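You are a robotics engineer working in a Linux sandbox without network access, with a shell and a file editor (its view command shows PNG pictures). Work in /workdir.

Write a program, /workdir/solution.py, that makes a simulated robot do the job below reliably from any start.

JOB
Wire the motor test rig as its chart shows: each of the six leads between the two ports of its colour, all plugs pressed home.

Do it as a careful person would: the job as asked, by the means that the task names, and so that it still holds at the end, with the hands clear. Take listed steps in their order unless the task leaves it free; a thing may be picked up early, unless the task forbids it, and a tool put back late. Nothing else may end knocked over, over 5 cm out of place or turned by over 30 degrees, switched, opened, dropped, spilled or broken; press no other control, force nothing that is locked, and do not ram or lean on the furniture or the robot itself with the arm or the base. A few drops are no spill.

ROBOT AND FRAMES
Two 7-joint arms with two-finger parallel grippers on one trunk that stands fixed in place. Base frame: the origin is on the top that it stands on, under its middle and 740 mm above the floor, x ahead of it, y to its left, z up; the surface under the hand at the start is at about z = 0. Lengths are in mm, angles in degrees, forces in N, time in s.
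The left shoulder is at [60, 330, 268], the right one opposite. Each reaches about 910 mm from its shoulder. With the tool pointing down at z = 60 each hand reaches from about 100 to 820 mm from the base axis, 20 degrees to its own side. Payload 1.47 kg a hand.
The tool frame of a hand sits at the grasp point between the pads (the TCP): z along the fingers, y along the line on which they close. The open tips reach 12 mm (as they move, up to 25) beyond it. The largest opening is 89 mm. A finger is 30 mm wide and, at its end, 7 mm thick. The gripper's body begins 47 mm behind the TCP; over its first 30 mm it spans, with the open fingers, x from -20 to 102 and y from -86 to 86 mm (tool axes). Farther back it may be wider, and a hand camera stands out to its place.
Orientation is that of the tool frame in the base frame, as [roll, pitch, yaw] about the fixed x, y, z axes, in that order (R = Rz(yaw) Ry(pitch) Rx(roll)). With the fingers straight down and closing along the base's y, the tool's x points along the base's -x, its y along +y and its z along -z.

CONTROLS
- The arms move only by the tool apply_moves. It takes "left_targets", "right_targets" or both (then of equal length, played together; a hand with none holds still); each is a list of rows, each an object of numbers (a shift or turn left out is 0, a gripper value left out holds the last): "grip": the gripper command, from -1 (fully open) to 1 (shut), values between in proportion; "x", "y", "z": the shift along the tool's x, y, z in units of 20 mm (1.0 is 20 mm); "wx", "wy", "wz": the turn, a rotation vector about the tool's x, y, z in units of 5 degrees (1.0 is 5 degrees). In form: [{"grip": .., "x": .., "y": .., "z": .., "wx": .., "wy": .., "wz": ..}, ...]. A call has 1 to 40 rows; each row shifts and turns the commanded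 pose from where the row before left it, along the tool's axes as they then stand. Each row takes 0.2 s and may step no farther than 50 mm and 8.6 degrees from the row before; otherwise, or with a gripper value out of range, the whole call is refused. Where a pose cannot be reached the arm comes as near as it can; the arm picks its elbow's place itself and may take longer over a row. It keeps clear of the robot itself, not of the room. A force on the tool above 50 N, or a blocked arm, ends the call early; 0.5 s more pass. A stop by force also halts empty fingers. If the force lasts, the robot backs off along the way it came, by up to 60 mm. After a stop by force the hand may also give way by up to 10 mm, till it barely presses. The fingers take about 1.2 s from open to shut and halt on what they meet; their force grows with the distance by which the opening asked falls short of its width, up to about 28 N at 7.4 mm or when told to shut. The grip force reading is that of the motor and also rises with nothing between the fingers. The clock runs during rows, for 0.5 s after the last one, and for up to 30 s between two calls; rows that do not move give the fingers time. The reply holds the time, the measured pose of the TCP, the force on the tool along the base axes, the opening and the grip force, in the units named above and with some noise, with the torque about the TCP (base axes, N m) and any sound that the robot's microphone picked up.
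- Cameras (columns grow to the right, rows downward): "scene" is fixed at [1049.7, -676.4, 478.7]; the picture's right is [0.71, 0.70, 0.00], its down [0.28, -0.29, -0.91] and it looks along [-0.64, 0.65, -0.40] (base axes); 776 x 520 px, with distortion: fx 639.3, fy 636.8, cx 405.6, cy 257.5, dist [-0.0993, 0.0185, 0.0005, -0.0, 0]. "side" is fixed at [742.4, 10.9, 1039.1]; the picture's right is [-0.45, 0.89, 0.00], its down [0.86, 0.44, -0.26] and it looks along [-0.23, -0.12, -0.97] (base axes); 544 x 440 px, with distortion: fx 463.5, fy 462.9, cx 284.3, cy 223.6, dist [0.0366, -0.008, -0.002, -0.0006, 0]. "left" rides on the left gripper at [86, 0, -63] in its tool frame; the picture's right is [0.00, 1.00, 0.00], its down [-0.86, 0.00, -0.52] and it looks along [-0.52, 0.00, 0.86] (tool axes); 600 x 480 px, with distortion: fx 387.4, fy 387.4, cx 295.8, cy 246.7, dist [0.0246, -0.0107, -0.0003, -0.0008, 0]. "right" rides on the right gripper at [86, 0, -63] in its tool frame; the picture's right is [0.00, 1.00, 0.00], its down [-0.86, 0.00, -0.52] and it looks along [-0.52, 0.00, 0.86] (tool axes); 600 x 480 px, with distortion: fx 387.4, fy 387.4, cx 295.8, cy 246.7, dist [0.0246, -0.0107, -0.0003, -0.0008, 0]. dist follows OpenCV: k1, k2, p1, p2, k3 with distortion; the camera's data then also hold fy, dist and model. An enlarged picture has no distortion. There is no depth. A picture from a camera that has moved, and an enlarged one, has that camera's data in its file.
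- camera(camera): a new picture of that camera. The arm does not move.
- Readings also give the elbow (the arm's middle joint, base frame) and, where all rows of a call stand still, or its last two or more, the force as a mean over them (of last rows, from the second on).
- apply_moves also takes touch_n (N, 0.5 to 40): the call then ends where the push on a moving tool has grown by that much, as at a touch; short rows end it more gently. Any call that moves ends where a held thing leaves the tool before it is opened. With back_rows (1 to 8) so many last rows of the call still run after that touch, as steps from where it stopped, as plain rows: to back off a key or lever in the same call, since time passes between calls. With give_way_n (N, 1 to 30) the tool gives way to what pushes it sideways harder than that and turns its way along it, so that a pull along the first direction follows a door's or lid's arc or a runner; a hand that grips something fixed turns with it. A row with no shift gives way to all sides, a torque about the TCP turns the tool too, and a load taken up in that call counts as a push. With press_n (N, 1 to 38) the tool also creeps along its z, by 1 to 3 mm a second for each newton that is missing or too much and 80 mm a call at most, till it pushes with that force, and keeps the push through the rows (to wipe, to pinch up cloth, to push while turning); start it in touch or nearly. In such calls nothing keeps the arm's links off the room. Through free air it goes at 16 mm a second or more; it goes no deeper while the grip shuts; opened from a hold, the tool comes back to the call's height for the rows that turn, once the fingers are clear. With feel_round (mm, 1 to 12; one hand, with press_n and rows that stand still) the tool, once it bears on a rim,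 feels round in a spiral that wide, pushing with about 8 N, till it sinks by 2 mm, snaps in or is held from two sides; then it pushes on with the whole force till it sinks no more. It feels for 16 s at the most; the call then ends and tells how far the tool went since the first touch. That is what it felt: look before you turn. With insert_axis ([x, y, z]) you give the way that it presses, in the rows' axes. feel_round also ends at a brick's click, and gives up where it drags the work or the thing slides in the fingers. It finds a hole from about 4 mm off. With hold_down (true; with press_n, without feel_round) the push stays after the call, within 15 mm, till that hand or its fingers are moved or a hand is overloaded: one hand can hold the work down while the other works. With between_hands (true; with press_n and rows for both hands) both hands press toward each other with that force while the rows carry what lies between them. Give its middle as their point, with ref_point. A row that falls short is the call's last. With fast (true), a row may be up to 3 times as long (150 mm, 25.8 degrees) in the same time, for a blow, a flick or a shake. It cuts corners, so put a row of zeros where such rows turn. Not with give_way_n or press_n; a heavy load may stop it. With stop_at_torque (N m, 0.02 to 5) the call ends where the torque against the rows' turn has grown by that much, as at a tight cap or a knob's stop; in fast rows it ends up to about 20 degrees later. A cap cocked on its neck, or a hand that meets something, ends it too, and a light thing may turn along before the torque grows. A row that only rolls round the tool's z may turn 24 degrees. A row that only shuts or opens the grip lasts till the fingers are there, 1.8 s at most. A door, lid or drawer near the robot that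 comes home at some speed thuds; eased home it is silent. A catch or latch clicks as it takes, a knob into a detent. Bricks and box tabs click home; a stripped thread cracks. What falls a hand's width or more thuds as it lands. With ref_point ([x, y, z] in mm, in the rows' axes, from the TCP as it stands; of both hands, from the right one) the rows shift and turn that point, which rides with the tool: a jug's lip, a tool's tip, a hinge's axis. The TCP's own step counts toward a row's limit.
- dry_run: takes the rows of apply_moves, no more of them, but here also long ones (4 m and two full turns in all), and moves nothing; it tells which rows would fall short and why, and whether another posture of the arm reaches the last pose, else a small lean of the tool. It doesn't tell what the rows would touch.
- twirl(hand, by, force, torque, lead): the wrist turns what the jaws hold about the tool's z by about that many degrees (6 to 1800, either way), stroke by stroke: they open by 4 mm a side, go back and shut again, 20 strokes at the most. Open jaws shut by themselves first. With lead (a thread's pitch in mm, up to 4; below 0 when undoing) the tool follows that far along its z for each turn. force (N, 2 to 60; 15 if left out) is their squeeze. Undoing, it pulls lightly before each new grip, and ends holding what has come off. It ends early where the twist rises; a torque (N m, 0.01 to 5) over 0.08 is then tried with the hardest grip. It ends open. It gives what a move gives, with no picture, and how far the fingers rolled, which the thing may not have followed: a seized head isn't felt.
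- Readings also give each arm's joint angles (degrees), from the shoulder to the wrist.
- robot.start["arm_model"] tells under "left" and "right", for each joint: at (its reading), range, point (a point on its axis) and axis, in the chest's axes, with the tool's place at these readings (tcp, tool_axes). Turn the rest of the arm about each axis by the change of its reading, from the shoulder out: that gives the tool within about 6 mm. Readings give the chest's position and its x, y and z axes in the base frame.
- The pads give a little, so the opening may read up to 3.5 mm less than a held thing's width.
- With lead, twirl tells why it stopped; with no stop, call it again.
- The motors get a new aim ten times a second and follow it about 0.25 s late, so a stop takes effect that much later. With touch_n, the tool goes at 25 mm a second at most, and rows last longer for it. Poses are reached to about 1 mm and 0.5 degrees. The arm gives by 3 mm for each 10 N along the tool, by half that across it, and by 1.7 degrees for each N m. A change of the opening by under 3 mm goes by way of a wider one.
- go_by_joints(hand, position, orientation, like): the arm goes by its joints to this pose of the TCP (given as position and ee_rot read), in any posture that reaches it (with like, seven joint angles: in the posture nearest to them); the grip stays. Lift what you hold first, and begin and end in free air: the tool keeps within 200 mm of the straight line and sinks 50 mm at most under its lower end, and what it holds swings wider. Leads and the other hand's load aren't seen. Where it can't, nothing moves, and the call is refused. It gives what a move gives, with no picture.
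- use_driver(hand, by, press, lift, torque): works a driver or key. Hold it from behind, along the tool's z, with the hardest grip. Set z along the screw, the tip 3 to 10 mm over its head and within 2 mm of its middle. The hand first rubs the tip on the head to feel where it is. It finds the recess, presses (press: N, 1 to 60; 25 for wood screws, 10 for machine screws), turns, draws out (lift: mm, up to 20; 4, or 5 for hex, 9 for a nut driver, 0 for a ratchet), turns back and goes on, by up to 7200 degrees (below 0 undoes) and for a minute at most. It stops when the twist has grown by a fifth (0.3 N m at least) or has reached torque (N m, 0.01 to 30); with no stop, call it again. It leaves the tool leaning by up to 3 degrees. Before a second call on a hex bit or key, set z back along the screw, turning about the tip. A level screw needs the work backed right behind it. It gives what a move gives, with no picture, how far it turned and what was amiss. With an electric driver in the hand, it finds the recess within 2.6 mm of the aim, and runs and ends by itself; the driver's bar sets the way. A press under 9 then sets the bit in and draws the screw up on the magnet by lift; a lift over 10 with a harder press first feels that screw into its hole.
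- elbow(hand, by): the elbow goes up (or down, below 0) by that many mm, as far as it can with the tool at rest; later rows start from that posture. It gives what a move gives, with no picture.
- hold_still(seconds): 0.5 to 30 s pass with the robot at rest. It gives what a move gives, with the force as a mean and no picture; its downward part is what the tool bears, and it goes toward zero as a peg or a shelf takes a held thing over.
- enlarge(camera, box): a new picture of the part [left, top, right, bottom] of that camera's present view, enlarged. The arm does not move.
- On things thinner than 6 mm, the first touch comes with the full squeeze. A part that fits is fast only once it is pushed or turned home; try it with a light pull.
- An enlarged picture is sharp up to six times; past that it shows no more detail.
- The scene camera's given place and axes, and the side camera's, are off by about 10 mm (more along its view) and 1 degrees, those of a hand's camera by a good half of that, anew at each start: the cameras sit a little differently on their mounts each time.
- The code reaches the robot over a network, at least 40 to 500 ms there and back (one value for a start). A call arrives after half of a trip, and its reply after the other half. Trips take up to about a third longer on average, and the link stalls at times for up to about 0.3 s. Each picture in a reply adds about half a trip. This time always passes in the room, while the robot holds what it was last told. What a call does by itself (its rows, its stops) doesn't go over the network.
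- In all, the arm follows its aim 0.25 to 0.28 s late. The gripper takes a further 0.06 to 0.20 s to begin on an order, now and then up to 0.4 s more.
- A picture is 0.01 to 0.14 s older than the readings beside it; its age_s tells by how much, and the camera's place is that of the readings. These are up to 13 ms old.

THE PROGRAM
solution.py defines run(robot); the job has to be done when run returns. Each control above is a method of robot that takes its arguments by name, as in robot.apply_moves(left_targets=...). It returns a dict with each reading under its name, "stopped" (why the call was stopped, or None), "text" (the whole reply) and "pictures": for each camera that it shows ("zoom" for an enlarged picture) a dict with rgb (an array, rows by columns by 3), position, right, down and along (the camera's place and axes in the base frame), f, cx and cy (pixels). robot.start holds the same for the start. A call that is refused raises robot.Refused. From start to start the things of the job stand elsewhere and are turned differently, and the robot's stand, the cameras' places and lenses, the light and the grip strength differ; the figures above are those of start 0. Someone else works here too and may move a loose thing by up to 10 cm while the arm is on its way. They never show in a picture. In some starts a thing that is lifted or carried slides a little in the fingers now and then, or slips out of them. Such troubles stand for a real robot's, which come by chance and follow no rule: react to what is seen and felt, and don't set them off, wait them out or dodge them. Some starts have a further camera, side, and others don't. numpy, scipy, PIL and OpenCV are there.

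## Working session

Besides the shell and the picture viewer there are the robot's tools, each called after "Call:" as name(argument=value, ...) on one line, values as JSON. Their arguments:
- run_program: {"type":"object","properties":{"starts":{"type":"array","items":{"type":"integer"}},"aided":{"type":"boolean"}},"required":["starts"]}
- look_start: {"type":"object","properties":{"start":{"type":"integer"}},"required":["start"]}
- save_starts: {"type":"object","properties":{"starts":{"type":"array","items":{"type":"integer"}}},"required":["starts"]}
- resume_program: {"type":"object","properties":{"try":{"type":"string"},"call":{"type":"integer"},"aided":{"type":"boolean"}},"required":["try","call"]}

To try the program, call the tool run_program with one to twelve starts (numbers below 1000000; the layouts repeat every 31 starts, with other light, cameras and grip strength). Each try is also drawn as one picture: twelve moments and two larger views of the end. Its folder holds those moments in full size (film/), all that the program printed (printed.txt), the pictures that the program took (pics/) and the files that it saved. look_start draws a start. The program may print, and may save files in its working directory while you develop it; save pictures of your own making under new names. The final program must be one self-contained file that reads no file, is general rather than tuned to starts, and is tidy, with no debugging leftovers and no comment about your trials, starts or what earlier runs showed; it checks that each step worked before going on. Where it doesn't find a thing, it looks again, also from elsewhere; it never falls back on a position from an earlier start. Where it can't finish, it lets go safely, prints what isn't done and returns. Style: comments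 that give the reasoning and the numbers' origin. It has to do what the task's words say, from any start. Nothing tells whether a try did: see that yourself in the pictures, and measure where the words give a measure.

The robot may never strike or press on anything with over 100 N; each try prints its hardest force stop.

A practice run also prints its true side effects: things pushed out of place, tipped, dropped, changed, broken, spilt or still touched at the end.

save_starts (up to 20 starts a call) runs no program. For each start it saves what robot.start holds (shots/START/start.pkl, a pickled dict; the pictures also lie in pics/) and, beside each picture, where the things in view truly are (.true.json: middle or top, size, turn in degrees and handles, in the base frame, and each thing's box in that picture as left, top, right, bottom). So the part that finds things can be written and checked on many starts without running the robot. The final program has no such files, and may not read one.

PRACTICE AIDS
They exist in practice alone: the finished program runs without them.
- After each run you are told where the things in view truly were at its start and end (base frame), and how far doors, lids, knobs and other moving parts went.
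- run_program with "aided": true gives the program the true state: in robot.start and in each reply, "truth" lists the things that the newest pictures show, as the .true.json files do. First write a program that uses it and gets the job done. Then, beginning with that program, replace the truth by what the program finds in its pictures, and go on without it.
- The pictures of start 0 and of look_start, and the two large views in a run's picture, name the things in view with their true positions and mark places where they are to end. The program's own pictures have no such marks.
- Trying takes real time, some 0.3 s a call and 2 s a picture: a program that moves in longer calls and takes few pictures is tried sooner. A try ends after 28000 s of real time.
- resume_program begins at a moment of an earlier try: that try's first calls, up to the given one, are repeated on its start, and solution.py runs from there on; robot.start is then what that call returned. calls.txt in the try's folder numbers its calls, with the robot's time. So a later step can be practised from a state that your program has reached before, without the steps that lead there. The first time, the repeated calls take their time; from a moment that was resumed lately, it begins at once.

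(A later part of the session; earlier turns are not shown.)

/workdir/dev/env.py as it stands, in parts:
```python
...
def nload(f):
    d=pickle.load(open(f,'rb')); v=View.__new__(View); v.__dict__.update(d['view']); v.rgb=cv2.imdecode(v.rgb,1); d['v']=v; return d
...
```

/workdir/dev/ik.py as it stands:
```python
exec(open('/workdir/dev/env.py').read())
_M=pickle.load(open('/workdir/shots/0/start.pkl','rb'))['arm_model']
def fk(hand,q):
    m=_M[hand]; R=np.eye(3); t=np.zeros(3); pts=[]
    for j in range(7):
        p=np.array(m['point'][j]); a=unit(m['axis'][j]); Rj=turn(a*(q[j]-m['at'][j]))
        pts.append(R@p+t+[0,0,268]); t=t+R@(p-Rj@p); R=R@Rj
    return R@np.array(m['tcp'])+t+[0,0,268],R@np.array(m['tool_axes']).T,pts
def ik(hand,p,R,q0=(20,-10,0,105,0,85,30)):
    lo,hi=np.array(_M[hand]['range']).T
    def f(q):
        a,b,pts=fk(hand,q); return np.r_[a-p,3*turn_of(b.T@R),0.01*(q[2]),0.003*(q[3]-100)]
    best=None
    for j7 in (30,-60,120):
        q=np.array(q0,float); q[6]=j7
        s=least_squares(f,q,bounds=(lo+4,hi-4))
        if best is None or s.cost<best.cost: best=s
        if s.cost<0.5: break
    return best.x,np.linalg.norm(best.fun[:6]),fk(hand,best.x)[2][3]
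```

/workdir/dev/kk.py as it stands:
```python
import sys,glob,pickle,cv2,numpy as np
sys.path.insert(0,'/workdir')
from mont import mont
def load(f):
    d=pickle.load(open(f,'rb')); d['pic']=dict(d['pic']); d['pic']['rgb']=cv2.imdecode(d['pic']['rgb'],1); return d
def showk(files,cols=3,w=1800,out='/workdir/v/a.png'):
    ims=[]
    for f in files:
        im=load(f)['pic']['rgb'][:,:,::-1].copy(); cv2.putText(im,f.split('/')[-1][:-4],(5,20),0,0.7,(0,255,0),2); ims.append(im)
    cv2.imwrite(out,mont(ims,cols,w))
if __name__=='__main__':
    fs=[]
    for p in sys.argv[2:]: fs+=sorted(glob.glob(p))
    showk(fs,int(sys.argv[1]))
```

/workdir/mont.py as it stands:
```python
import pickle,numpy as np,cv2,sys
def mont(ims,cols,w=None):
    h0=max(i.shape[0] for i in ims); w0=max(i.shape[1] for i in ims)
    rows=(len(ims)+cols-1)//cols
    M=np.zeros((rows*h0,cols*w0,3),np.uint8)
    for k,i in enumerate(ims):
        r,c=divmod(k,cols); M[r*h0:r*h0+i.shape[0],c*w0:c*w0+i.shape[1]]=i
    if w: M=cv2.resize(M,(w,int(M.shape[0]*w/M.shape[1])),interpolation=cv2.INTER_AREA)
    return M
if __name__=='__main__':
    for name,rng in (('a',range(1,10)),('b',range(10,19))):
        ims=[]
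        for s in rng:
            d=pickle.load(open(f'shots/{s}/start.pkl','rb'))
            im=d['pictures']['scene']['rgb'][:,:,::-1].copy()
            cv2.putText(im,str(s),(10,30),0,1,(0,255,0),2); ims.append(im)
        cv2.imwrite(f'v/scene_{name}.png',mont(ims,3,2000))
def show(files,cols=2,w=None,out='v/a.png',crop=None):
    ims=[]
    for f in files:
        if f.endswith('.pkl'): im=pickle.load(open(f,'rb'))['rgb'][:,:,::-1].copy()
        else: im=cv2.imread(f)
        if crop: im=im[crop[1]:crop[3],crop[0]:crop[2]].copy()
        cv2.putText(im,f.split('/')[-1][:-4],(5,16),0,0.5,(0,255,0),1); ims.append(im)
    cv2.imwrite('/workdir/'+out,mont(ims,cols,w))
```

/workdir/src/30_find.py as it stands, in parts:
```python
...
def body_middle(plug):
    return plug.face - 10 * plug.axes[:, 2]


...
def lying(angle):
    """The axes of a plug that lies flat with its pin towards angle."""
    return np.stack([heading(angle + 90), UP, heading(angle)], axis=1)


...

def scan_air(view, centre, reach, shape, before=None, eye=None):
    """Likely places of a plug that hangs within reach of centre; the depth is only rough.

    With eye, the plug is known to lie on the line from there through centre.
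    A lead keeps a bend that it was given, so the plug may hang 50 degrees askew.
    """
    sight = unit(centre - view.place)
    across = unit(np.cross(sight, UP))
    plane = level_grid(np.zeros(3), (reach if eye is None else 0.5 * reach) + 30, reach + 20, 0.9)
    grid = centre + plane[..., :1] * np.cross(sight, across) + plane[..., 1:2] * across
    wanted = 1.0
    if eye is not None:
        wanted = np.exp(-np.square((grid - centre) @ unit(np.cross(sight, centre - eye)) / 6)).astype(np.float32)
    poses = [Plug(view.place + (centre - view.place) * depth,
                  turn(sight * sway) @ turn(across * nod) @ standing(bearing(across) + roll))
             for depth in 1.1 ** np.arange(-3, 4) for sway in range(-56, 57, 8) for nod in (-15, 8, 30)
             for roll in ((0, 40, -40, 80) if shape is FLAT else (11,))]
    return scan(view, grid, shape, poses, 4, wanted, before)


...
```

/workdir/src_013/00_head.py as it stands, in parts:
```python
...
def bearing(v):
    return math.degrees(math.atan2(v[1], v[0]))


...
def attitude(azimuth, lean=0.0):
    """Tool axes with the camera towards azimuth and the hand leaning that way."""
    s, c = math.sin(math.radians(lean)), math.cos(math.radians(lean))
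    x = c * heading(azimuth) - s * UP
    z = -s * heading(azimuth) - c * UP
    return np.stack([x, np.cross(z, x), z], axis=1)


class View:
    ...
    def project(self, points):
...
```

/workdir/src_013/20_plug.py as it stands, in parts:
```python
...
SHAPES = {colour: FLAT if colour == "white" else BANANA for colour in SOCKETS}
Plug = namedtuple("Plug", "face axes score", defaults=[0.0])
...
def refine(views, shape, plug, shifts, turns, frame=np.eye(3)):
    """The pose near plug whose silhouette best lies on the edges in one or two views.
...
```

View /workdir/v/a.png

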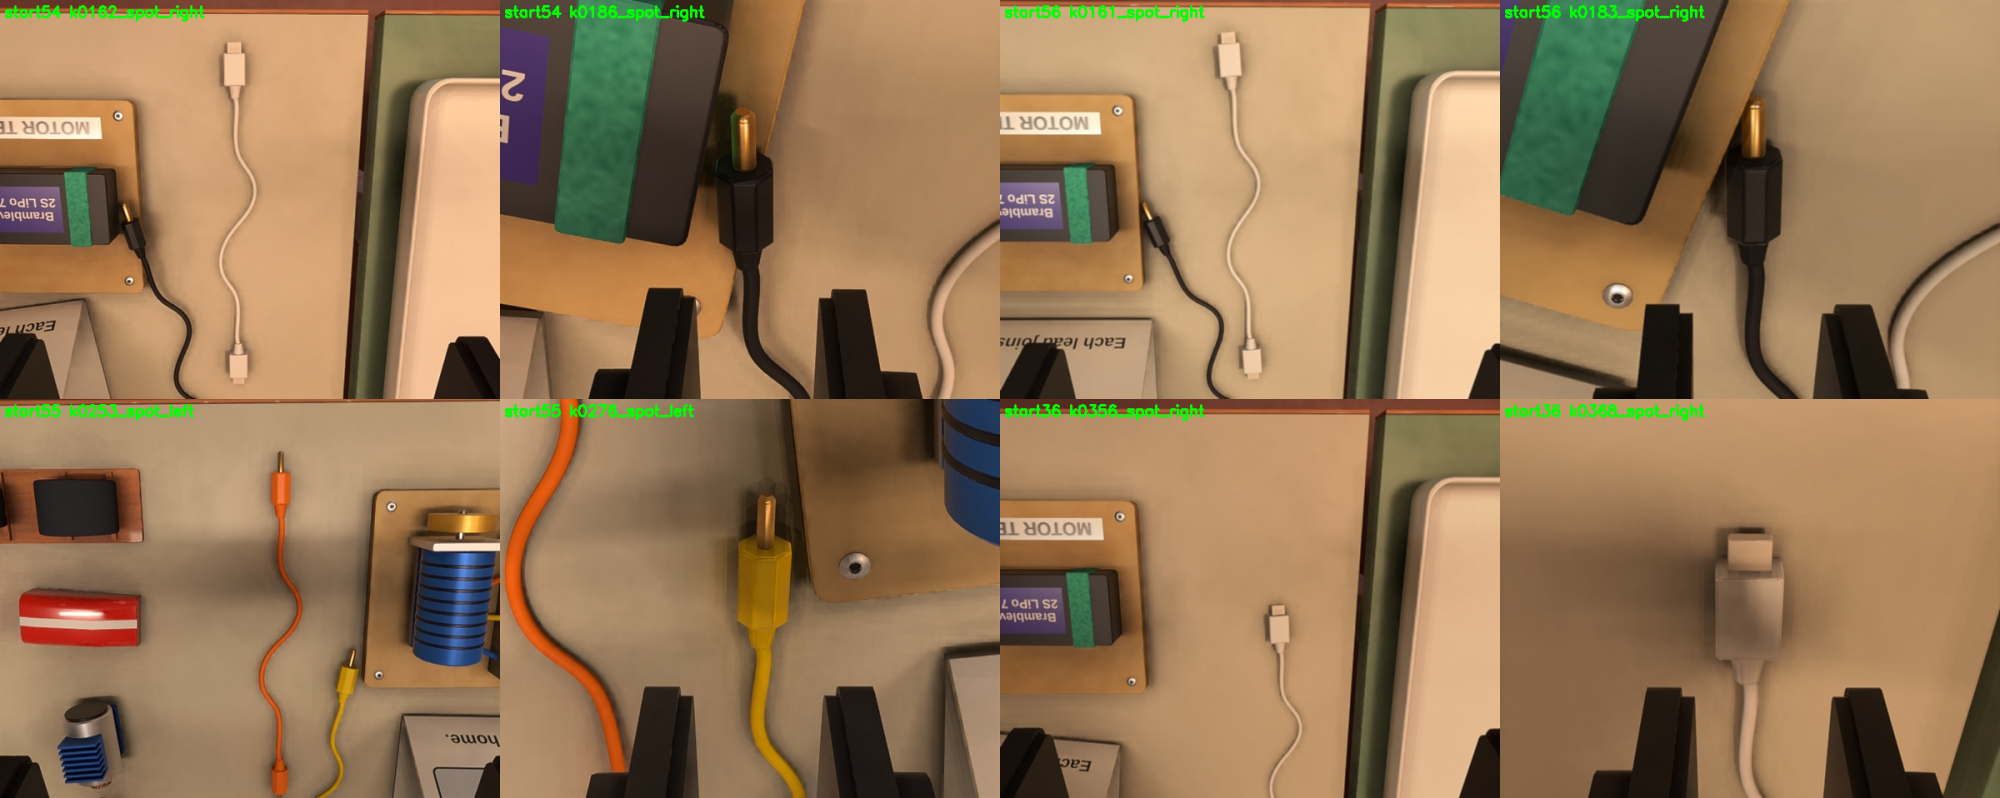

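```bash
cd /workdir; f(){ awk "/pick $2/{n++} n>=1&&n<=$3" runs/014_start$1/printed.txt | grep -v "force on the tool changed" | grep -v '\-> \[\] *$' | sed -e 's/rightP/rP/g; s/leftP/lP/g; s/  */ /g' | cut -c1-150; }; echo 36; f 36 white 5; echo 55; f 55 yellow 2; grep -h "straddle" runs/014_start54/printed.txt | tail -3; sed -n '187,203p' runs/014_start54/calls.txt | cut -c1-200
```

```text
36
>> 354 559.9 pick white elb 559 485
 357 spot right white [ 430.6 -303.6 6. ] 140 [6] -> [rP([ 416.4 -323.8 -4.3] pin[ 1. 0.07 -0. ] w94 s0.88)] 
white lead: the plug is no longer where it was seen
>> 362 576.8 pick white elb 534 476
 365 spot right white [ 430.6 -303.6 6. ] 140 [6] -> [rP([ 417.2 -324.4 -3.7] pin[1. 0.07 0.02] w94 s0.87)] 
 368 spot right white [ 407.3 -325.1 -3.9] 45 [6, 14, 26] -> [rP([ 429.4 -323.4 25.7] pin[0.97 0.07 0.24] w95 s0.67)] 
 372 straddle right 18.54950091434563 -> None (array([ 411.1, -325.4, 13.9]), 20.4)
 373 close_on right -> False 0.0
white lead: the fingers did not close on the plug
>> 376 601.0 pick white elb 535 480
 379 spot right white [ 430.6 -303.6 6. ] 140 [6] -> [rP([ 416.4 -323.1 -3.6] pin[ 0.99 0.11 -0.11] w98 s0.71)] 
 389 spot right white [ 240.7 -305.5 6. ] 120 [6] -> [rP([ 179.4 -340.7 -1.3] pin[-1. -0.08 0.04] w-86 s0.86)] 
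 # 391 617.6 apply_moves None stopped in row 1 (right hand): the arm was blocked (upper arm on something 
 GO FAIL right [ 189. -340. 200.] off [17.6 4.4 5. ] [ 0.1 -1.2 -1.8] [-148.7, 84.9, 158.6, 168.1, -22.0, 94.9, 24.4]
 GO FAIL left [424. 295. 260.] off [ 0.3 -1.6 -0.1] [ 0.2 0.2 -1.2] [-16.0, -35.2, 19.6, 145.9, 13.7, 53.4, -6.4]
white lead: stopped in row 1 (right hand): the arm was blocked (upper arm on something outside); the commanded pose is now the measured one
>> 393 620.3 pick white elb 536 343
 396 spot right white [ 430.6 -303.6 6. ] 140 [6] -> [rP([ 416.3 -323.8 -4.3] pin[1. 0.07 0. ] w94 s0.88)] 
 406 spot right white [ 240.7 -305.5 6. ] 120 [6] -> [rP([ 198.4 -337.9 15.3] pin[-0.99 -0.1 -0.13] w-80 s0.54), rP([ 191. -339. 6.1] pin[-0.98 -0.1 -
 429 spot right white [407.6 3.2 6. ] 140 [6, 16, 42, 60] -> [rP([428.9 16.3 46.1] pin[ 0.95 -0.04 -0.3 ] w89 s0.51)] 
 437 spot left white [403. 478.1 6. ] 140 [6, 16, 42, 60] -> [lP([418.4 546.5 48.4] pin[ 0.08 0.96 -0.28] w-176 s0.51)] 
 440 spot right white [ 406.4 -324.5 -4.3] 45 [6, 14, 26] -> [rP([ 433.8 -321.3 30.2] pin[0.97 0.14 0.21] w100 s0.63), rP([ 433.6 -321.4 29.8] pin[0.9
 444 straddle right 23.322132313840076 -> None (array([ 431.9, -321.3, 18.4]), 21.0)
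 445 close_on right -> False 0.3
white lead: the fingers did not close on the plug
>> 448 698.6 pick white elb 535 524
 451 spot right white [ 430.6 -303.6 6. ] 140 [6] -> [rP([ 417.1 -324.2 -3.3] pin[1. 0.08 0.03] w94 s0.85)] 
 460 spot right white [ 240.7 -305.5 6. ] 120 [6] -> [rP([ 183.1 -340.7 -1.1] pin[-0.99 -0.07 -0.12] w-85 s0.66), rP([ 182.9 -340.7 -1.1] pin[-1. -0.0
 477 spot left white [406.3 138.2 6. ] 140 [6, 16, 42, 60] -> [lP([444.4 48.6 68.2] pin[-0.26 0.95 0.18] w-166 s0.50)] 
 483 spot right white [407.6 3.2 6. ] 140 [6, 16, 42, 60] -> [rP([419.9 -24.2 51.1] pin[-0.09 0.97 0.21] w-179 s0.52)] 
 486 spot right white [ 412.3 -471.8 6. ] 140 [6, 16, 42, 60] -> [rP([ 416.5 -322.6 -0.3] pin[ 1. 0.08 -0.01] w94 s0.88)] 
 495 spot left white [447. 39.1 66.3] 45 [40, 52, 66] -> [lP([455.4 13.8 40.1] pin[ 1. 0.02 -0.07] w93 s0.52)] 
 511 straddle left 36.01617559224791 -> None (array([444.1, -5.7, 60.7]), 21.2)
 512 close_on left -> False 0.0
white lead: the fingers did not close on the plug
55
>> 251 376.3 pick yellow elb 507 559
 254 spot left yellow [426.2 247. 6. ] 140 [6] -> [lP([378.6 178.6 16. ] pin[ 0.99 -0.14 -0.06] w82 s0.86)] 
 267 spot left yellow [407.1 88.9 6. ] 140 [6, 16, 42, 60] -> [lP([376.1 173.7 11.4] pin[ 0.96 -0.11 -0.26] w87 s0.79), lP([360. 173.7 23.4] pin[-0.96
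 276 spot left yellow [368.7 180. 16.6] 45 [6, 14, 26, 40] -> [lP([378.6 176.5 15.5] pin[ 0.98 -0.17 -0.06] w81 s0.69), lP([353. 179.7 5.6] pin[-0.95 
 280 straddle left 10.021402171300124 -> None (array([369.3, 177.5, 12.8]), 19.5)
 281 close_on left -> False 0.1
yellow lead: the fingers did not close on the plug
>> 284 442.3 pick yellow elb 542 545
 287 spot left yellow [426.2 247. 6. ] 140 [6] -> [lP([377.2 179.4 10.6] pin[ 0.96 -0.23 -0.15] w83 s0.71)] 
 290 spot left yellow [236.2 246. 6. ] 120 [6] -> [lP([140.7 216.4 5.2] pin[-0.98 0.18 0.01] w-100 s0.90)] 
 296 spot left yellow [407.1 88.9 6. ] 140 [6, 16, 42, 60] -> [lP([379.3 173.1 19.5] pin[ 0.98 -0.15 -0.16] w82 s0.84)] 
 # 303 480.4 apply_moves None stopped in row 10 (left hand): the arm was blocked (forearm on something ou
 GO FAIL left [151. 215. 290.] off [100. 75.8 -8.6] [-1. -5. 11.2] [-15.6, -68.8, 16.2, 153.7, 15.3, 89.0, -7.7]
 GO FAIL right [ 430. -353. 258.] off [-0.8 -0.8 -0.8] [ 0. 0.2 -0.1] [-3.6, -32.1, -0.5, 145.9, 1.0, 51.4, -4.5]
yellow lead: stopped in row 10 (left hand): the arm was blocked (forearm on something outside); the commanded pose is now the measured one
   1047 straddle right 0.811056347639866 -> None (array([ 411.3, -263.5,    3.1]), 18.3)
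   1115 straddle right 0 -> None (array([ 425.7, -259.8,    5.3]), 19.2)
   1286 straddle right 0 -> None (array([ 417.6, -248.5,   13.1]), 19.0)
187 337.3 s apply_moves
188 338.6 s apply_moves
189 339.9 s apply_moves
190 341.1 s apply_moves
191 343.2 s apply_moves
192 344.5 s apply_moves
193 346.1 s hold_still
194 347.4 s apply_moves
195 349.5 s apply_moves
196 351.9 s apply_moves
197 353.2 s apply_moves
198 354.7 s hold_still
199 355.9 s apply_moves
200 358.0 s apply_moves
201 360.1 s apply_moves
202 361.3 s apply_moves
203 362.9 s apply_moves
```

```bash
cd /workdir; python - <<'E'
exec(open('dev/env.py').read())
ims=[cv2.imread(f'shots/{s}/pics/000_side.png') if os.path.exists(f'shots/{s}/pics/000_side.png') else None for s in (23,24,25,5)]
print([None if i is None else i.shape for i in ims]); print(os.listdir('shots/23/pics'))
ims=[cv2.imread(f'runs/014_start{s}/film.png')[600:1000,20:620] for s in (54,55,56,36)]
cv2.imwrite('v/a.png',mont(ims,2,1600))
E
```

```text
[(440, 544, 3), (440, 544, 3), (440, 544, 3), (440, 544, 3)]
['000_scene.png', '000_left.json', '000_left.png', '000_side.true.json', '000_scene.json', '000_scene.true.json', '000_right.true.json', '000_right.png', '000_left.true.json', '000_side.json', '000_right.json', '000_side.png']
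```

View /workdir/v/a.png

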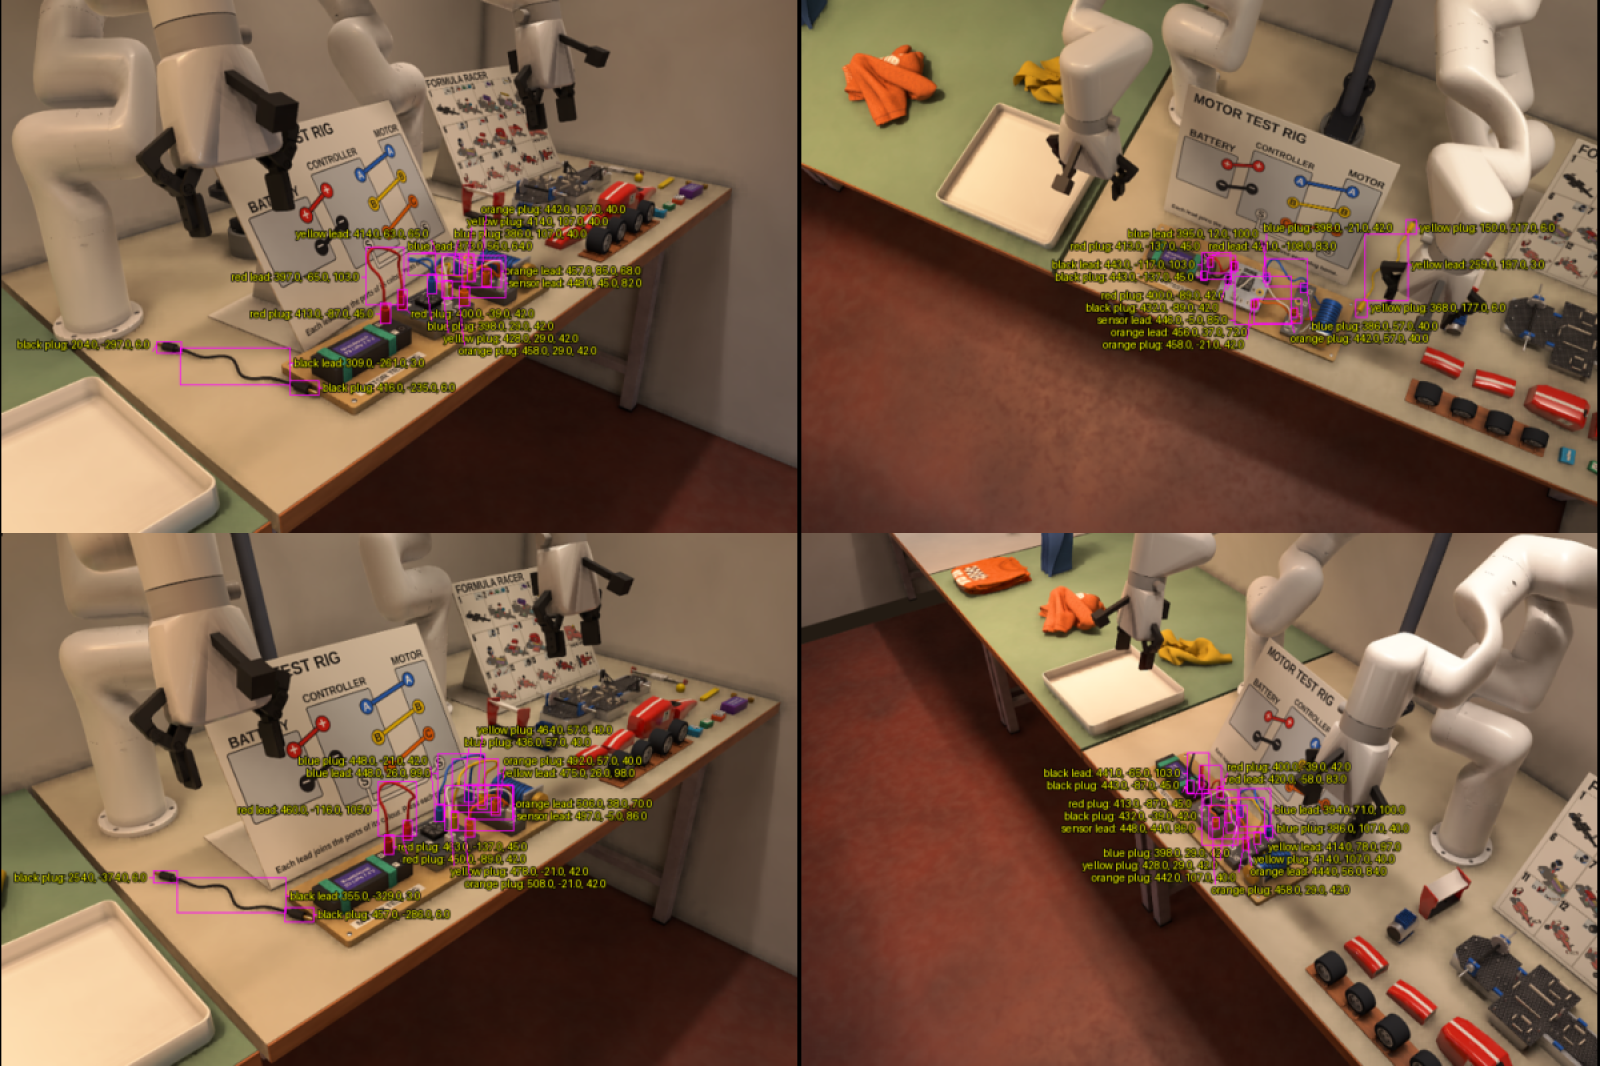

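```bash
cd /workdir; f(){ awk "/pick $2/{n=1} /SEATED $2/{n=0} n" runs/014_start$1/printed.txt | grep -v "force on the tool changed" | grep -v '\-> \[\] *$' | grep -vE "^>> .*(drop_end|pick)|enter|press_home|snap" | sed -e 's/rightP/rP/g; s/leftP/lP/g; s/  */ /g' | cut -c1-135; }; echo 37; f 37 blue; echo 39; f 39 red;  f 39 yellow | head -9; echo 40; f 40 blue; f 40 orange | head -9; grep -h -B1 "not sit right" runs/014_start{40,51,55}/printed.txt | cut -c1-150;  grep -h -B2 "not sit right" runs/014_start{40,51,55}/printed.txt | grep measure | cut -c1-150
```

```text
37
 121 spot left blue [480.8 296.5 6. ] 140 [6] -> [lP([506.2 256.8 0.6] pin[ 1. 0.04 -0.09] w89 s0.85)] 
 124 spot left blue [496.3 256.5 1.5] 45 [6, 14, 26] -> [lP([514.5 259.3 16.8] pin[ 0.99 0.09 -0.11] w98 s0.65), lP([498.3 257.1 25.9] 
 127 straddle left 11.904786693893037 -> None (array([505.9, 258.8, 8.9]), 18.8)
 128 close_on left -> False 0.0
blue lead: the fingers did not close on the plug
 134 spot left blue [480.8 296.5 6. ] 140 [6] -> [lP([506.9 257.8 4.9] pin[ 1. 0.05 -0.07] w91 s0.86)] 
 137 spot left blue [497. 257.3 5.6] 45 [6, 14, 26] -> [lP([518.8 259.8 26.3] pin[0.99 0.12 0.12] w96 s0.70), lP([497.5 256.8 24.2] pin
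 141 straddle left 19.052313687432925 -> None (array([501.5, 256.3, 10.4]), 18.4)
 142 close_on left -> False 0.0
blue lead: the fingers did not close on the plug
 148 spot left blue [480.8 296.5 6. ] 140 [6] -> [lP([508.2 255.7 10.5] pin[ 0.99 0.08 -0.08] w94 s0.88)] 
 151 spot left blue [290.8 297.8 6. ] 120 [6] -> [lP([274.7 246.8 7.8] pin[-1. -0.03 -0.01] w-88 s0.90)] 
 159 spot left blue [459.7 138.6 6. ] 140 [6, 16, 42, 60] -> [lP([508.5 254.2 6.8] pin[ 0.99 0.09 -0.04] w95 s0.87)] 
 172 spot left blue [498.3 254.9 11.3] 45 [6, 14, 26, 40] -> [lP([507.8 255.5 4.3] pin[ 1. 0.08 -0.03] w94 s0.90), lP([487.8 253.4 5.7]
 178 straddle left 0 -> None (array([505.4, 256.5, 0.2]), 18.7)
 179 close_on left -> True 12.1
>> 181 274.6 hand_over blue left elb 564 559
 189 present blue left -15 -> P([440.6 238.9 158.8] pin[-0.04 -0.04 -1. ] w17 s0.86) 
 195 close_on right -> True 13.0
>> 197 301.6 hand_over blue right elb 563 467
 205 present blue right -15 -> P([500. 225.4 97. ] pin[-0.04 -0.09 -0.99] w5 s0.86) 
 210 close_on left -> True 12.6
>> 210 323.0 plug_in blue right elb 527 512
 214 measure blue right -> P([442.5 39.2 61.7] pin[-0.01 0.02 -1. ] w-157 s0.75) inhand [-10.2 -0.4 5.1] [-0.03 -0.01 0.01]
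blue lead: the plug does not sit right in the fingers
>> 219 336.4 hand_over blue left elb 557 550
 227 present blue left 0 -> P([ 448.9 -218.1 122.2] pin[ 0.31 0.63 -0.71] w4 s0.89) 
 231 close_on right -> True 12.1
>> 231 359.2 plug_in blue right elb 499 553
 235 measure blue right -> P([449.8 26.5 64.4] pin[ 0. 0.02 -1. ] w-152 s0.80) inhand [ 0.9 -0.7 -0.2] [-0.02 -0.01 0.01]
39
 19 spot right red [ 477.7 -302.2 6. ] 140 [6] -> [rP([ 402.8 -232.3 3.4] pin[ 0.99 0.11 -0.08] w96 s0.88)] 
 27 spot right red [ 287.7 -302. 6. ] 120 [6] -> [rP([ 402.9 -232.3 3.7] pin[ 0.99 0.11 -0.08] w96 s0.88), rP([ 388. -236.4 16.3] pin[-
 35 spot right red [ 457.9 -140.2 6. ] 140 [6, 16, 42, 60] -> [rP([ 404.6 -232.2 9.3] pin[ 1. 0.08 -0.02] w94 s0.89)] 
 50 spot right red [ 394.7 -233. 9.5] 45 [6, 14, 26, 40] -> [rP([ 403. -232.7 4.6] pin[ 0.99 0.08 -0.06] w94 s0.89)] 
 53 straddle right 0 -> None (array([ 395. , -231.9, 1.1]), 19.3)
 54 close_on right -> True 12.1
>> 56 93.3 hand_over red right elb 560 555
 64 present red right 0 -> P([ 437.9 -252.6 162.9] pin[ 0. 0.15 -0.99] w17 s0.89) 
 69 close_on left -> True 12.3
>> 71 117.6 hand_over red left elb 449 564
 79 present red left 0 -> P([ 488.4 -237. 106.9] pin[-0.04 0.09 -1. ] w25 s0.89) 
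 85 close_on right -> True 12.7
>> 85 138.9 plug_in red left elb 497 537
 89 measure red left -> P([442.4 -49.6 61.5] pin[-0.04 -0.01 -1. ] w-23 s0.77) inhand [-12.2 -0.7 8.5] [-0.03 -0.02 0.02]
red lead: the plug does not sit right in the fingers
>> 94 152.8 hand_over red right elb 552 553
 102 present red right 15 -> P([464.5 214.8 123.3] pin[ 0.19 -0.56 -0.81] w17 s0.87) 
 106 close_on left -> True 12.3
>> 106 175.4 plug_in red left elb 544 475
 110 measure red left -> P([450.5 -40.3 61.9] pin[ 0.03 -0.03 -1. ] w-27 s0.83) inhand [-1.4 0.4 3.3] [-0.01 0.03 0. ]
 287 spot left yellow [478.4 297.8 6. ] 140 [6] -> [lP([412.2 357.7 8.7] pin[ 0.87 0.46 -0.2 ] w112 s0.75)] 
 290 spot left yellow [403.5 353.1 10.7] 45 [6, 14, 26, 40] -> [lP([409.8 359.1 4.6] pin[ 0.88 0.47 -0.02] w118 s0.91)] 
 305 straddle left 0 -> None (array([409.3, 340.9, 11. ]), 18.5)
 306 close_on left -> False 0.0
yellow lead: the fingers did not close on the plug
 312 spot left yellow [478.4 297.8 6. ] 140 [6] -> [lP([418.7 349.7 14.9] pin[ 0.9 0.42 -0.07] w116 s0.84)] 
 315 spot left yellow [409.7 345.5 15.7] 45 [6, 14, 26, 40] -> [lP([414.1 350.1 4.7] pin[ 0.9 0.43 -0.02] w115 s0.91)] 
 319 straddle left 0 -> None (array([396.8, 341.4, 0.1]), 18.4)
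 320 close_on left -> True 12.1
40
 114 spot left blue [481.1 296.7 6. ] 140 [6] -> [lP([466.3 267.8 3.8] pin[ 1. -0.07 -0.04] w86 s0.89)] 
 117 spot left blue [456.3 268.5 4.2] 45 [6, 14, 26] -> [lP([467.1 267.5 5.7] pin[ 1. -0.06 -0. ] w86 s0.91)] 
 121 straddle left 0 -> None (array([459.2, 269.2, 3.9]), 19.1)
 122 close_on left -> True 12.2
 # 124 178.3 apply_moves thud stopped in row 12 (left hand): the held thing left the tool; the commanded 
 GO FAIL left [449. 273. 320.] off [ 1.4 -0.7 -59.9] [ 0.4 -0.6 0.4] [-0.7, -16.1, 8.0, 128.2, 2.8, 67.2, 2.7]
blue lead: stopped in row 12 (left hand): the held thing left the tool; the commanded pose is now the measured one
 129 spot left blue [481.1 296.7 6. ] 140 [6] -> [lP([494.2 253.2 3.5] pin[ 0.99 -0.12 -0.04] w83 s0.89)] 
 132 spot left blue [484.3 254.3 4. ] 45 [6, 14, 26] -> [lP([499.8 252.6 14.7] pin[ 0.99 -0.11 0.12] w84 s0.86)] 
 137 straddle left 7.438171140350249 -> None (array([490.9, 251.8, 1.9]), 18.8)
 138 close_on left -> True 12.1
>> 140 201.4 hand_over blue left elb 565 560
 148 present blue left 15 -> P([442.2 241.2 159.5] pin[-0.03 -0.11 -0.99] w37 s0.87) 
 152 close_on right -> False 6.9
blue lead: the hanging plug was missed
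>> 156 228.1 hand_over blue left elb 561 488
 164 present blue left -15 -> P([444.1 244.4 157.2] pin[-0.07 -0.07 -1. ] w14 s0.86) 
 170 close_on right -> False 0.1
blue lead: the hanging plug was missed
>> 174 253.0 hand_over blue left elb 564 485
 182 present blue left 0 -> P([443.4 246.4 157.3] pin[-0.05 -0.09 -0.99] w23 s0.87) 
 188 close_on right -> True 11.6
>> 190 274.6 hand_over blue right elb 567 451
 198 present blue right 0 -> P([492.6 239.4 100.4] pin[-0.11 -0.18 -0.98] w16 s0.85) 
 202 close_on left -> True 13.0
>> 202 294.5 plug_in blue right elb 521 495
 206 measure blue right -> P([440. 41.8 59.9] pin[-0.14 0.18 -0.97] w-153 s0.40) inhand [0. 0. 0.] [0. 0. 0.]
blue lead: the plug does not sit right in the fingers
>> 211 314.9 hand_over blue left elb 552 550
 219 present blue left 15 -> P([ 450.3 -229.4 117.3] pin[ 0.1 0.59 -0.8 ] w-8 s0.87) 
 225 close_on right -> True 13.0
>> 225 339.0 plug_in blue right elb 510 536
 229 measure blue right -> P([450.4 28.3 64.3] pin[-0. 0.02 -1. ] w-147 s0.72) inhand [ 1.5 0. -1.7] [-0.01 -0. 0.01]
 # 235 356.3 apply_moves None stopped in row 10 (right hand): it sank and bears again, or is held from tw
 400 spot left orange [481.1 296.7 6. ] 140 [6] -> [lP([559.3 258.7 4.7] pin[ 0.99 -0.13 0.03] w83 s0.88)] 
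 403 spot left orange [549.3 260. 4.4] 45 [6, 14, 26] -> [lP([567.1 260.6 17.6] pin[ 1. -0.02 0.06] w88 s0.69)] 
 407 straddle left 10.967418593328631 -> None (array([556.4, 260.2, 7.4]), 19.4)
 408 close_on left -> False 0.2
orange lead: the fingers did not close on the plug
 415 spot left orange [481.1 296.7 6. ] 140 [6] -> [lP([559.2 259.1 5.9] pin[ 1. -0.04 0.03] w88 s0.91)] 
 418 spot left orange [549.2 259.5 5.6] 45 [6, 14, 26] -> [lP([558.7 259.2 3.4] pin[ 1. -0.04 -0.05] w88 s0.91)] 
 422 straddle left 0 -> None (array([541.9, 262.1, -0.1]), 19.1)
 423 close_on left -> True 12.1
>> 60 88.3 drop_end left elb 514 540
red lead: the plug does not sit right in the fingers
--
>> 206 298.9 drop_end right elb 540 518
blue lead: the plug does not sit right in the fingers
--
>> 534 798.8 drop_end right elb 490 389
white lead: the plug does not sit right in the fingers
--
>> 63 97.8 drop_end left elb 499 541
red lead: the plug does not sit right in the fingers
--
>> 129 196.6 drop_end right elb 551 549
blue lead: the plug does not sit right in the fingers
   60 measure red left -> P([446.3 -53.1  62. ] pin[-0.02 -0.05 -1.  ] w-23 s0.73) inhand [-12.4   1.5   8.1] [-0.05  0.01  0.02]
   206 measure blue right -> P([440.   41.8  59.9] pin[-0.14  0.18 -0.97] w-153 s0.40) inhand [0. 0. 0.] [0. 0. 0.]
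   534 measure white right -> P([512.8 -10.8  64.8] pin[ 0.26 -0.   -0.97] w-94 s0.61) inhand [ 1.7  0.  -0.4] [ 0.21 -0.   -0.15]
   63 measure red left -> P([ 447.3 -100.8   62.7] pin[-0.02 -0.03 -1.  ] w-24 s0.76) inhand [-10.1   0.5   6.5] [-0.03 -0.    0.01]
   129 measure blue right -> P([393.4  -9.7  60.8] pin[-0.03 -0.02 -1.  ] w-154 s0.86) inhand [-9.6  1.2  8.7] [-0.    0.04 -0.  ]
```

```bash
cd /workdir; python - <<'E'
s=open('src/30_find.py').read()
s=s.replace('''def scan_air(view''','''def fit_height(views, shape, plug):
    """A lying plug's pose from two views.  The first gave plug, but tells its height only within some 25 mm."""
    sight = body_middle(plug) - views[0].place
    axes, fit = lying(bearing(plug.axes[:, 2])), plug._replace(score=0.0)
    for height in range(6, 80, 6):
        middle = views[0].place + sight * (height - views[0].place[2]) / sight[2]
        if abs(height - plug.face[2]) < 30 and fit.score < 0.75:
            other = refine(views, shape, Plug(middle + 10 * axes[:, 2], axes), (1.5, 2.5, 1.5), (4, 3, 8), axes)
            fit = max(fit, other, key=lambda plug: plug.score)
    return fit


def scan_air(view''')
open('src/30_find.py','w').write(s)
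E
cat > dev/t_lift.py <<'E'
exec(open('/workdir/dev/env.py').read())
import re
num=lambda f:int(f.split('/k')[-1][:4])
vec=lambda s:np.array(s.split(),float)
for run in sys.argv[1:]:
    files=sorted(glob.glob(run+'/k*spot*')); L=[]
    for m in re.finditer(r' (\d+) spot (\w+) (\w+) \[(.*?)\] (\d+) \[.*?\] -> (.*)',open(run+'/printed.txt').read()):
        n,h,c,half=int(m[1]),m[2],m[3],int(m[5]); cen=vec(m[4])
        fs=[(vec(a),vec(b),float(s)) for a,b,s in re.findall(r'P\(\[(.*?)\] pin\[(.*?)\] w\S+ s([\d.]+)',m[6])]
        if half>50: L+=[(n,h,f) for f in fs]; continue
        n0,_,f=min(reversed(L),key=lambda l:np.linalg.norm(l[2][0]-10*l[2][1]-cen)//1.5)
        pl=Plug(f[0],lying(bearing(f[1])))
        c0=[nload(x)['v'] for x in files if n0-4<=num(x)<=n0 and x.endswith(h+'.pkl')]
        c0=[v for v in c0 if v.focal[0]>1000] or c0
        far=min(c0,key=lambda v:np.linalg.norm(v.project(body_middle(pl))-np.array(v.rgb.shape[1::-1])/2))
        near=nload([x for x in files if num(x)==n][0])['v']; t=time.time()
        r=fit_height([far,near],SHAPES[c],pl)
        print(run[-2:],n,c,'far',f[0][2],f[2],'near',(fs[0][0][2],fs[0][2]) if fs else None,'-> z %.1f s %.2f'%(body_middle(r)[2],r.score),r.axes[2,2].round(2),'%.1fs'%(time.time()-t),flush=True)
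E
(python dev/t_lift.py runs/014_start{36,37,40,51} > /tmp/l1.txt &  python dev/t_lift.py runs/014_start{54,55,56} > /tmp/l2.txt; wait) 2>&1 | tail -5; sed 's/np.float64//g' /tmp/l1.txt | tr -s ' '; sed 's/np.float64//g' /tmp/l2.txt | awk 'NR%2' | tr -s ' '
python - <<'E'
exec(open('/workdir/dev/ik.py').read())
for z in (30,90,150,200,290):
    print(z,[ (x,int(ik('left',np.array([x,260,z]),attitude(0))[2][0])) for x in (150,190,230,270,310,350)])
E
```

```text
36 22 red far 4.0 0.86 near ((2.4), 0.88) -> z 2.2 s 0.86 -0.06 0.3s
36 92 blue far 4.3 0.89 near ((3.4), 0.91) -> z 3.4 s 0.88 -0.04 0.2s
36 158 black far -1.2 0.86 near ((2.1), 0.86) -> z 2.6 s 0.83 -0.05 0.2s
36 227 yellow far 2.1 0.9 near ((4.2), 0.91) -> z 2.2 s 0.89 -0.07 0.2s
36 294 orange far 8.8 0.87 near ((4.7), 0.91) -> z 4.0 s 0.90 -0.03 0.2s
36 360 white far -4.3 0.88 near None -> z 6.0 s 0.71 -0.19 1.0s
36 368 white far -3.7 0.87 near ((25.7), 0.67) -> z 1.9 s 0.76 -0.03 0.2s
36 440 white far -4.3 0.88 near ((30.2), 0.63) -> z 0.9 s 0.75 -0.04 0.2s
36 495 white far 68.2 0.5 near ((40.1), 0.52) -> z 66.7 s 0.36 -0.2 1.6s
36 566 white far -6.3 0.57 near ((7.2), 0.56) -> z 7.3 s 0.58 0.12 0.8s
36 605 white far -4.1 0.89 near ((25.3), 0.66) -> z 6.7 s 0.70 -0.2 0.9s
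36 618 white far -4.1 0.86 near None -> z 1.8 s 0.76 -0.04 0.2s
36 671 white far -4.5 0.73 near ((23.1), 0.65) -> z 4.9 s 0.66 -0.2 1.0s
36 726 white far 54.8 0.51 near None -> z 37.9 s 0.46 0.19 2.2s
36 776 white far 60.0 0.5 near ((61.7), 0.54) -> z 79.5 s 0.38 0.21 2.0s
36 838 white far -6.8 0.57 near ((3.0), 0.57) -> z 7.2 s 0.58 0.11 0.8s
36 875 white far -4.6 0.9 near ((24.3), 0.67) -> z 6.6 s 0.70 -0.2 1.0s
36 888 white far -3.9 0.86 near ((26.5), 0.66) -> z 1.3 s 0.81 0.07 0.2s
36 947 white far -4.3 0.71 near ((5.5), 0.8) -> z 5.3 s 0.68 -0.11 1.0s
37 52 red far 1.4 0.89 near ((3.9), 0.9) -> z -1.4 s 0.71 -0.17 1.2s
37 124 blue far 0.6 0.85 near ((16.8), 0.65) -> z 3.9 s 0.85 -0.05 0.2s
37 137 blue far 4.9 0.86 near ((26.3), 0.7) -> z 4.1 s 0.88 -0.03 0.3s
37 172 blue far 10.5 0.88 near ((4.3), 0.9) -> z 3.7 s 0.89 -0.05 0.2s
37 266 black far -3.3 0.86 near ((5.3), 0.9) -> z -1.4 s 0.76 -0.13 0.2s
37 339 yellow far -3.4 0.85 near ((4.3), 0.92) -> z 4.8 s 0.88 -0.01 0.2s
37 412 orange far 2.9 0.88 near ((3.8), 0.91) -> z 5.1 s 0.89 -0.03 0.3s
37 483 white far -3.8 0.87 near ((3.9), 0.71) -> z 2.1 s 0.71 -0.02 1.0s
40 22 red far -3.0 0.83 near ((5.5), 0.86) -> z 1.1 s 0.82 -0.18 0.3s
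40 117 blue far 3.8 0.89 near ((5.7), 0.91) -> z 4.2 s 0.89 -0.04 0.3s
40 132 blue far 3.5 0.89 near ((14.7), 0.86) -> z 4.2 s 0.89 -0.02 0.2s
40 263 black far -2.7 0.86 near ((5.7), 0.85) -> z 4.7 s 0.64 -0.09 1.0s
40 333 yellow far 4.1 0.9 near ((3.4), 0.93) -> z 5.3 s 0.91 0.0 0.2s
40 403 orange far 4.7 0.88 near ((17.6), 0.69) -> z 5.1 s 0.91 -0.01 0.2s
40 418 orange far 5.9 0.91 near ((3.4), 0.91) -> z 5.0 s 0.91 0.0 0.2s
40 491 white far 3.8 0.74 near ((4.4), 0.81) -> z 1.2 s 0.79 -0.03 0.2s
51 22 red far 2.7 0.89 near ((4.8), 0.88) -> z 1.9 s 0.85 -0.06 0.2s
51 117 blue far 10.1 0.85 near ((15.6), 0.7) -> z 5.1 s 0.90 -0.02 0.2s
51 188 black far -4.0 0.84 near ((5.4), 0.88) -> z 0.6 s 0.81 -0.12 0.2s
51 259 yellow far 2.4 0.9 near ((2.8), 0.9) -> z 5.3 s 0.89 -0.13 0.2s
51 332 orange far 3.4 0.9 near ((3.4), 0.91) -> z 4.8 s 0.90 -0.16 0.2s
51 404 white far 0.1 0.71 near None -> z -0.0 s 0.75 -0.05 1.2s
51 412 white far -2.2 0.89 near ((4.3), 0.7) -> z 0.6 s 0.77 0.05 0.2s
54 22 red far 3.5 0.91 near ((5.6), 0.89) -> z 2.3 s 0.86 -0.06 0.3s
54 186 black far 15.4 0.83 near ((17.0), 0.84) -> z 17.2 s 0.83 0.04 0.5s
54 282 black far 4.3 0.85 near ((6.7), 0.83) -> z 2.7 s 0.77 -0.09 0.2s
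54 446 black far -1.3 0.57 near ((11.2), 0.68) -> z 31.5 s 0.35 0.2 0.9s
54 528 orange far 9.4 0.9 near ((3.6), 0.92) -> z 1.9 s 0.90 -0.06 0.2s
54 688 black far 3.0 0.8 near ((6.9), 0.85) -> z 0.8 s 0.64 -0.14 1.2s
54 780 black far 5.2 0.8 near ((8.6), 0.81) -> z 2.5 s 0.78 -0.11 0.2s
54 897 black far -0.3 0.53 near None -> z 10.3 s 0.37 -0.16 1.0s
54 1005 black far -2.1 0.63 near ((10.0), 0.81) -> z 0.6 s 0.54 0.18 1.0s
54 1099 black far 3.5 0.8 near ((2.1), 0.79) -> z 3.3 s 0.79 -0.09 0.2s
54 1220 black far 8.0 0.52 near ((-2.8), 0.66) -> z 25.3 s 0.49 0.13 1.5s
55 22 red far 4.2 0.88 near ((5.0), 0.87) -> z 4.2 s 0.86 -0.07 0.3s
55 185 black far 2.6 0.85 near ((5.8), 0.89) -> z 10.6 s 0.65 -0.11 1.3s
55 327 yellow far 15.3 0.87 near ((1.5), 0.9) -> z 6.0 s 0.89 -0.02 0.3s
55 426 orange far 4.2 0.89 near ((4.0), 0.89) -> z 5.3 s 0.90 -0.01 0.2s
55 606 yellow far 13.0 0.87 near ((4.7), 0.91) -> z 7.3 s 0.89 0.0 0.2s
55 710 yellow far 13.3 0.86 near ((0.8), 0.88) -> z 7.3 s 0.89 0.01 0.3s
55 820 yellow far 12.3 0.83 near ((2.2), 0.9) -> z 7.1 s 0.89 0.0 0.3s
55 924 yellow far 13.2 0.86 near ((5.7), 0.92) -> z 7.4 s 0.89 0.0 0.3s
56 22 red far 6.1 0.87 near ((3.7), 0.87) -> z 2.5 s 0.84 -0.09 0.3s
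56 183 black far 4.7 0.83 near ((0.8), 0.81) -> z -0.1 s 0.80 -0.14 0.2s
56 288 black far 5.0 0.84 near ((8.7), 0.84) -> z 2.1 s 0.78 -0.14 0.2s
56 389 black far 1.4 0.53 near None -> z 12.1 s 0.37 0.04 1.1s
56 448 yellow far 16.1 0.84 near ((5.1), 0.91) -> z 8.2 s 0.89 0.03 0.2s
56 597 white far 3.1 0.76 near ((4.6), 0.81) -> z 2.8 s 0.79 0.0 0.2s
56 750 black far 14.0 0.65 near ((2.2), 0.79) -> z 3.1 s 0.74 -0.05 1.6s
56 871 black far 51.4 0.53 near None -> z 28.6 s 0.48 -0.23 2.0s
56 970 black far 3.2 0.54 near None -> z 19.2 s 0.36 -0.22 1.0s
56 1053 black far 1.0 0.76 near ((-0.2), 0.81) -> z 3.6 s 0.74 -0.03 1.2s
56 1187 black far 2.8 0.55 near None -> z 8.5 s 0.49 -0.14 1.1s
56 1290 black far 9.8 0.57 near ((-2.4), 0.58) -> z 5.1 s 0.42 -0.24 1.3s
30 [(150, -191), (190, 64), (230, 32), (270, 19), (310, 43), (350, 80)]
90 [(150, -192), (190, 78), (230, -187), (270, -83), (310, -31), (350, 14)]
150 [(150, -214), (190, -228), (230, -161), (270, -121), (310, -76), (350, -30)]
200 [(150, -170), (190, -181), (230, -164), (270, -133), (310, -94), (350, -52)]
290 [(150, -157), (190, -167), (230, -155), (270, -131), (310, -100), (350, -65)]
```

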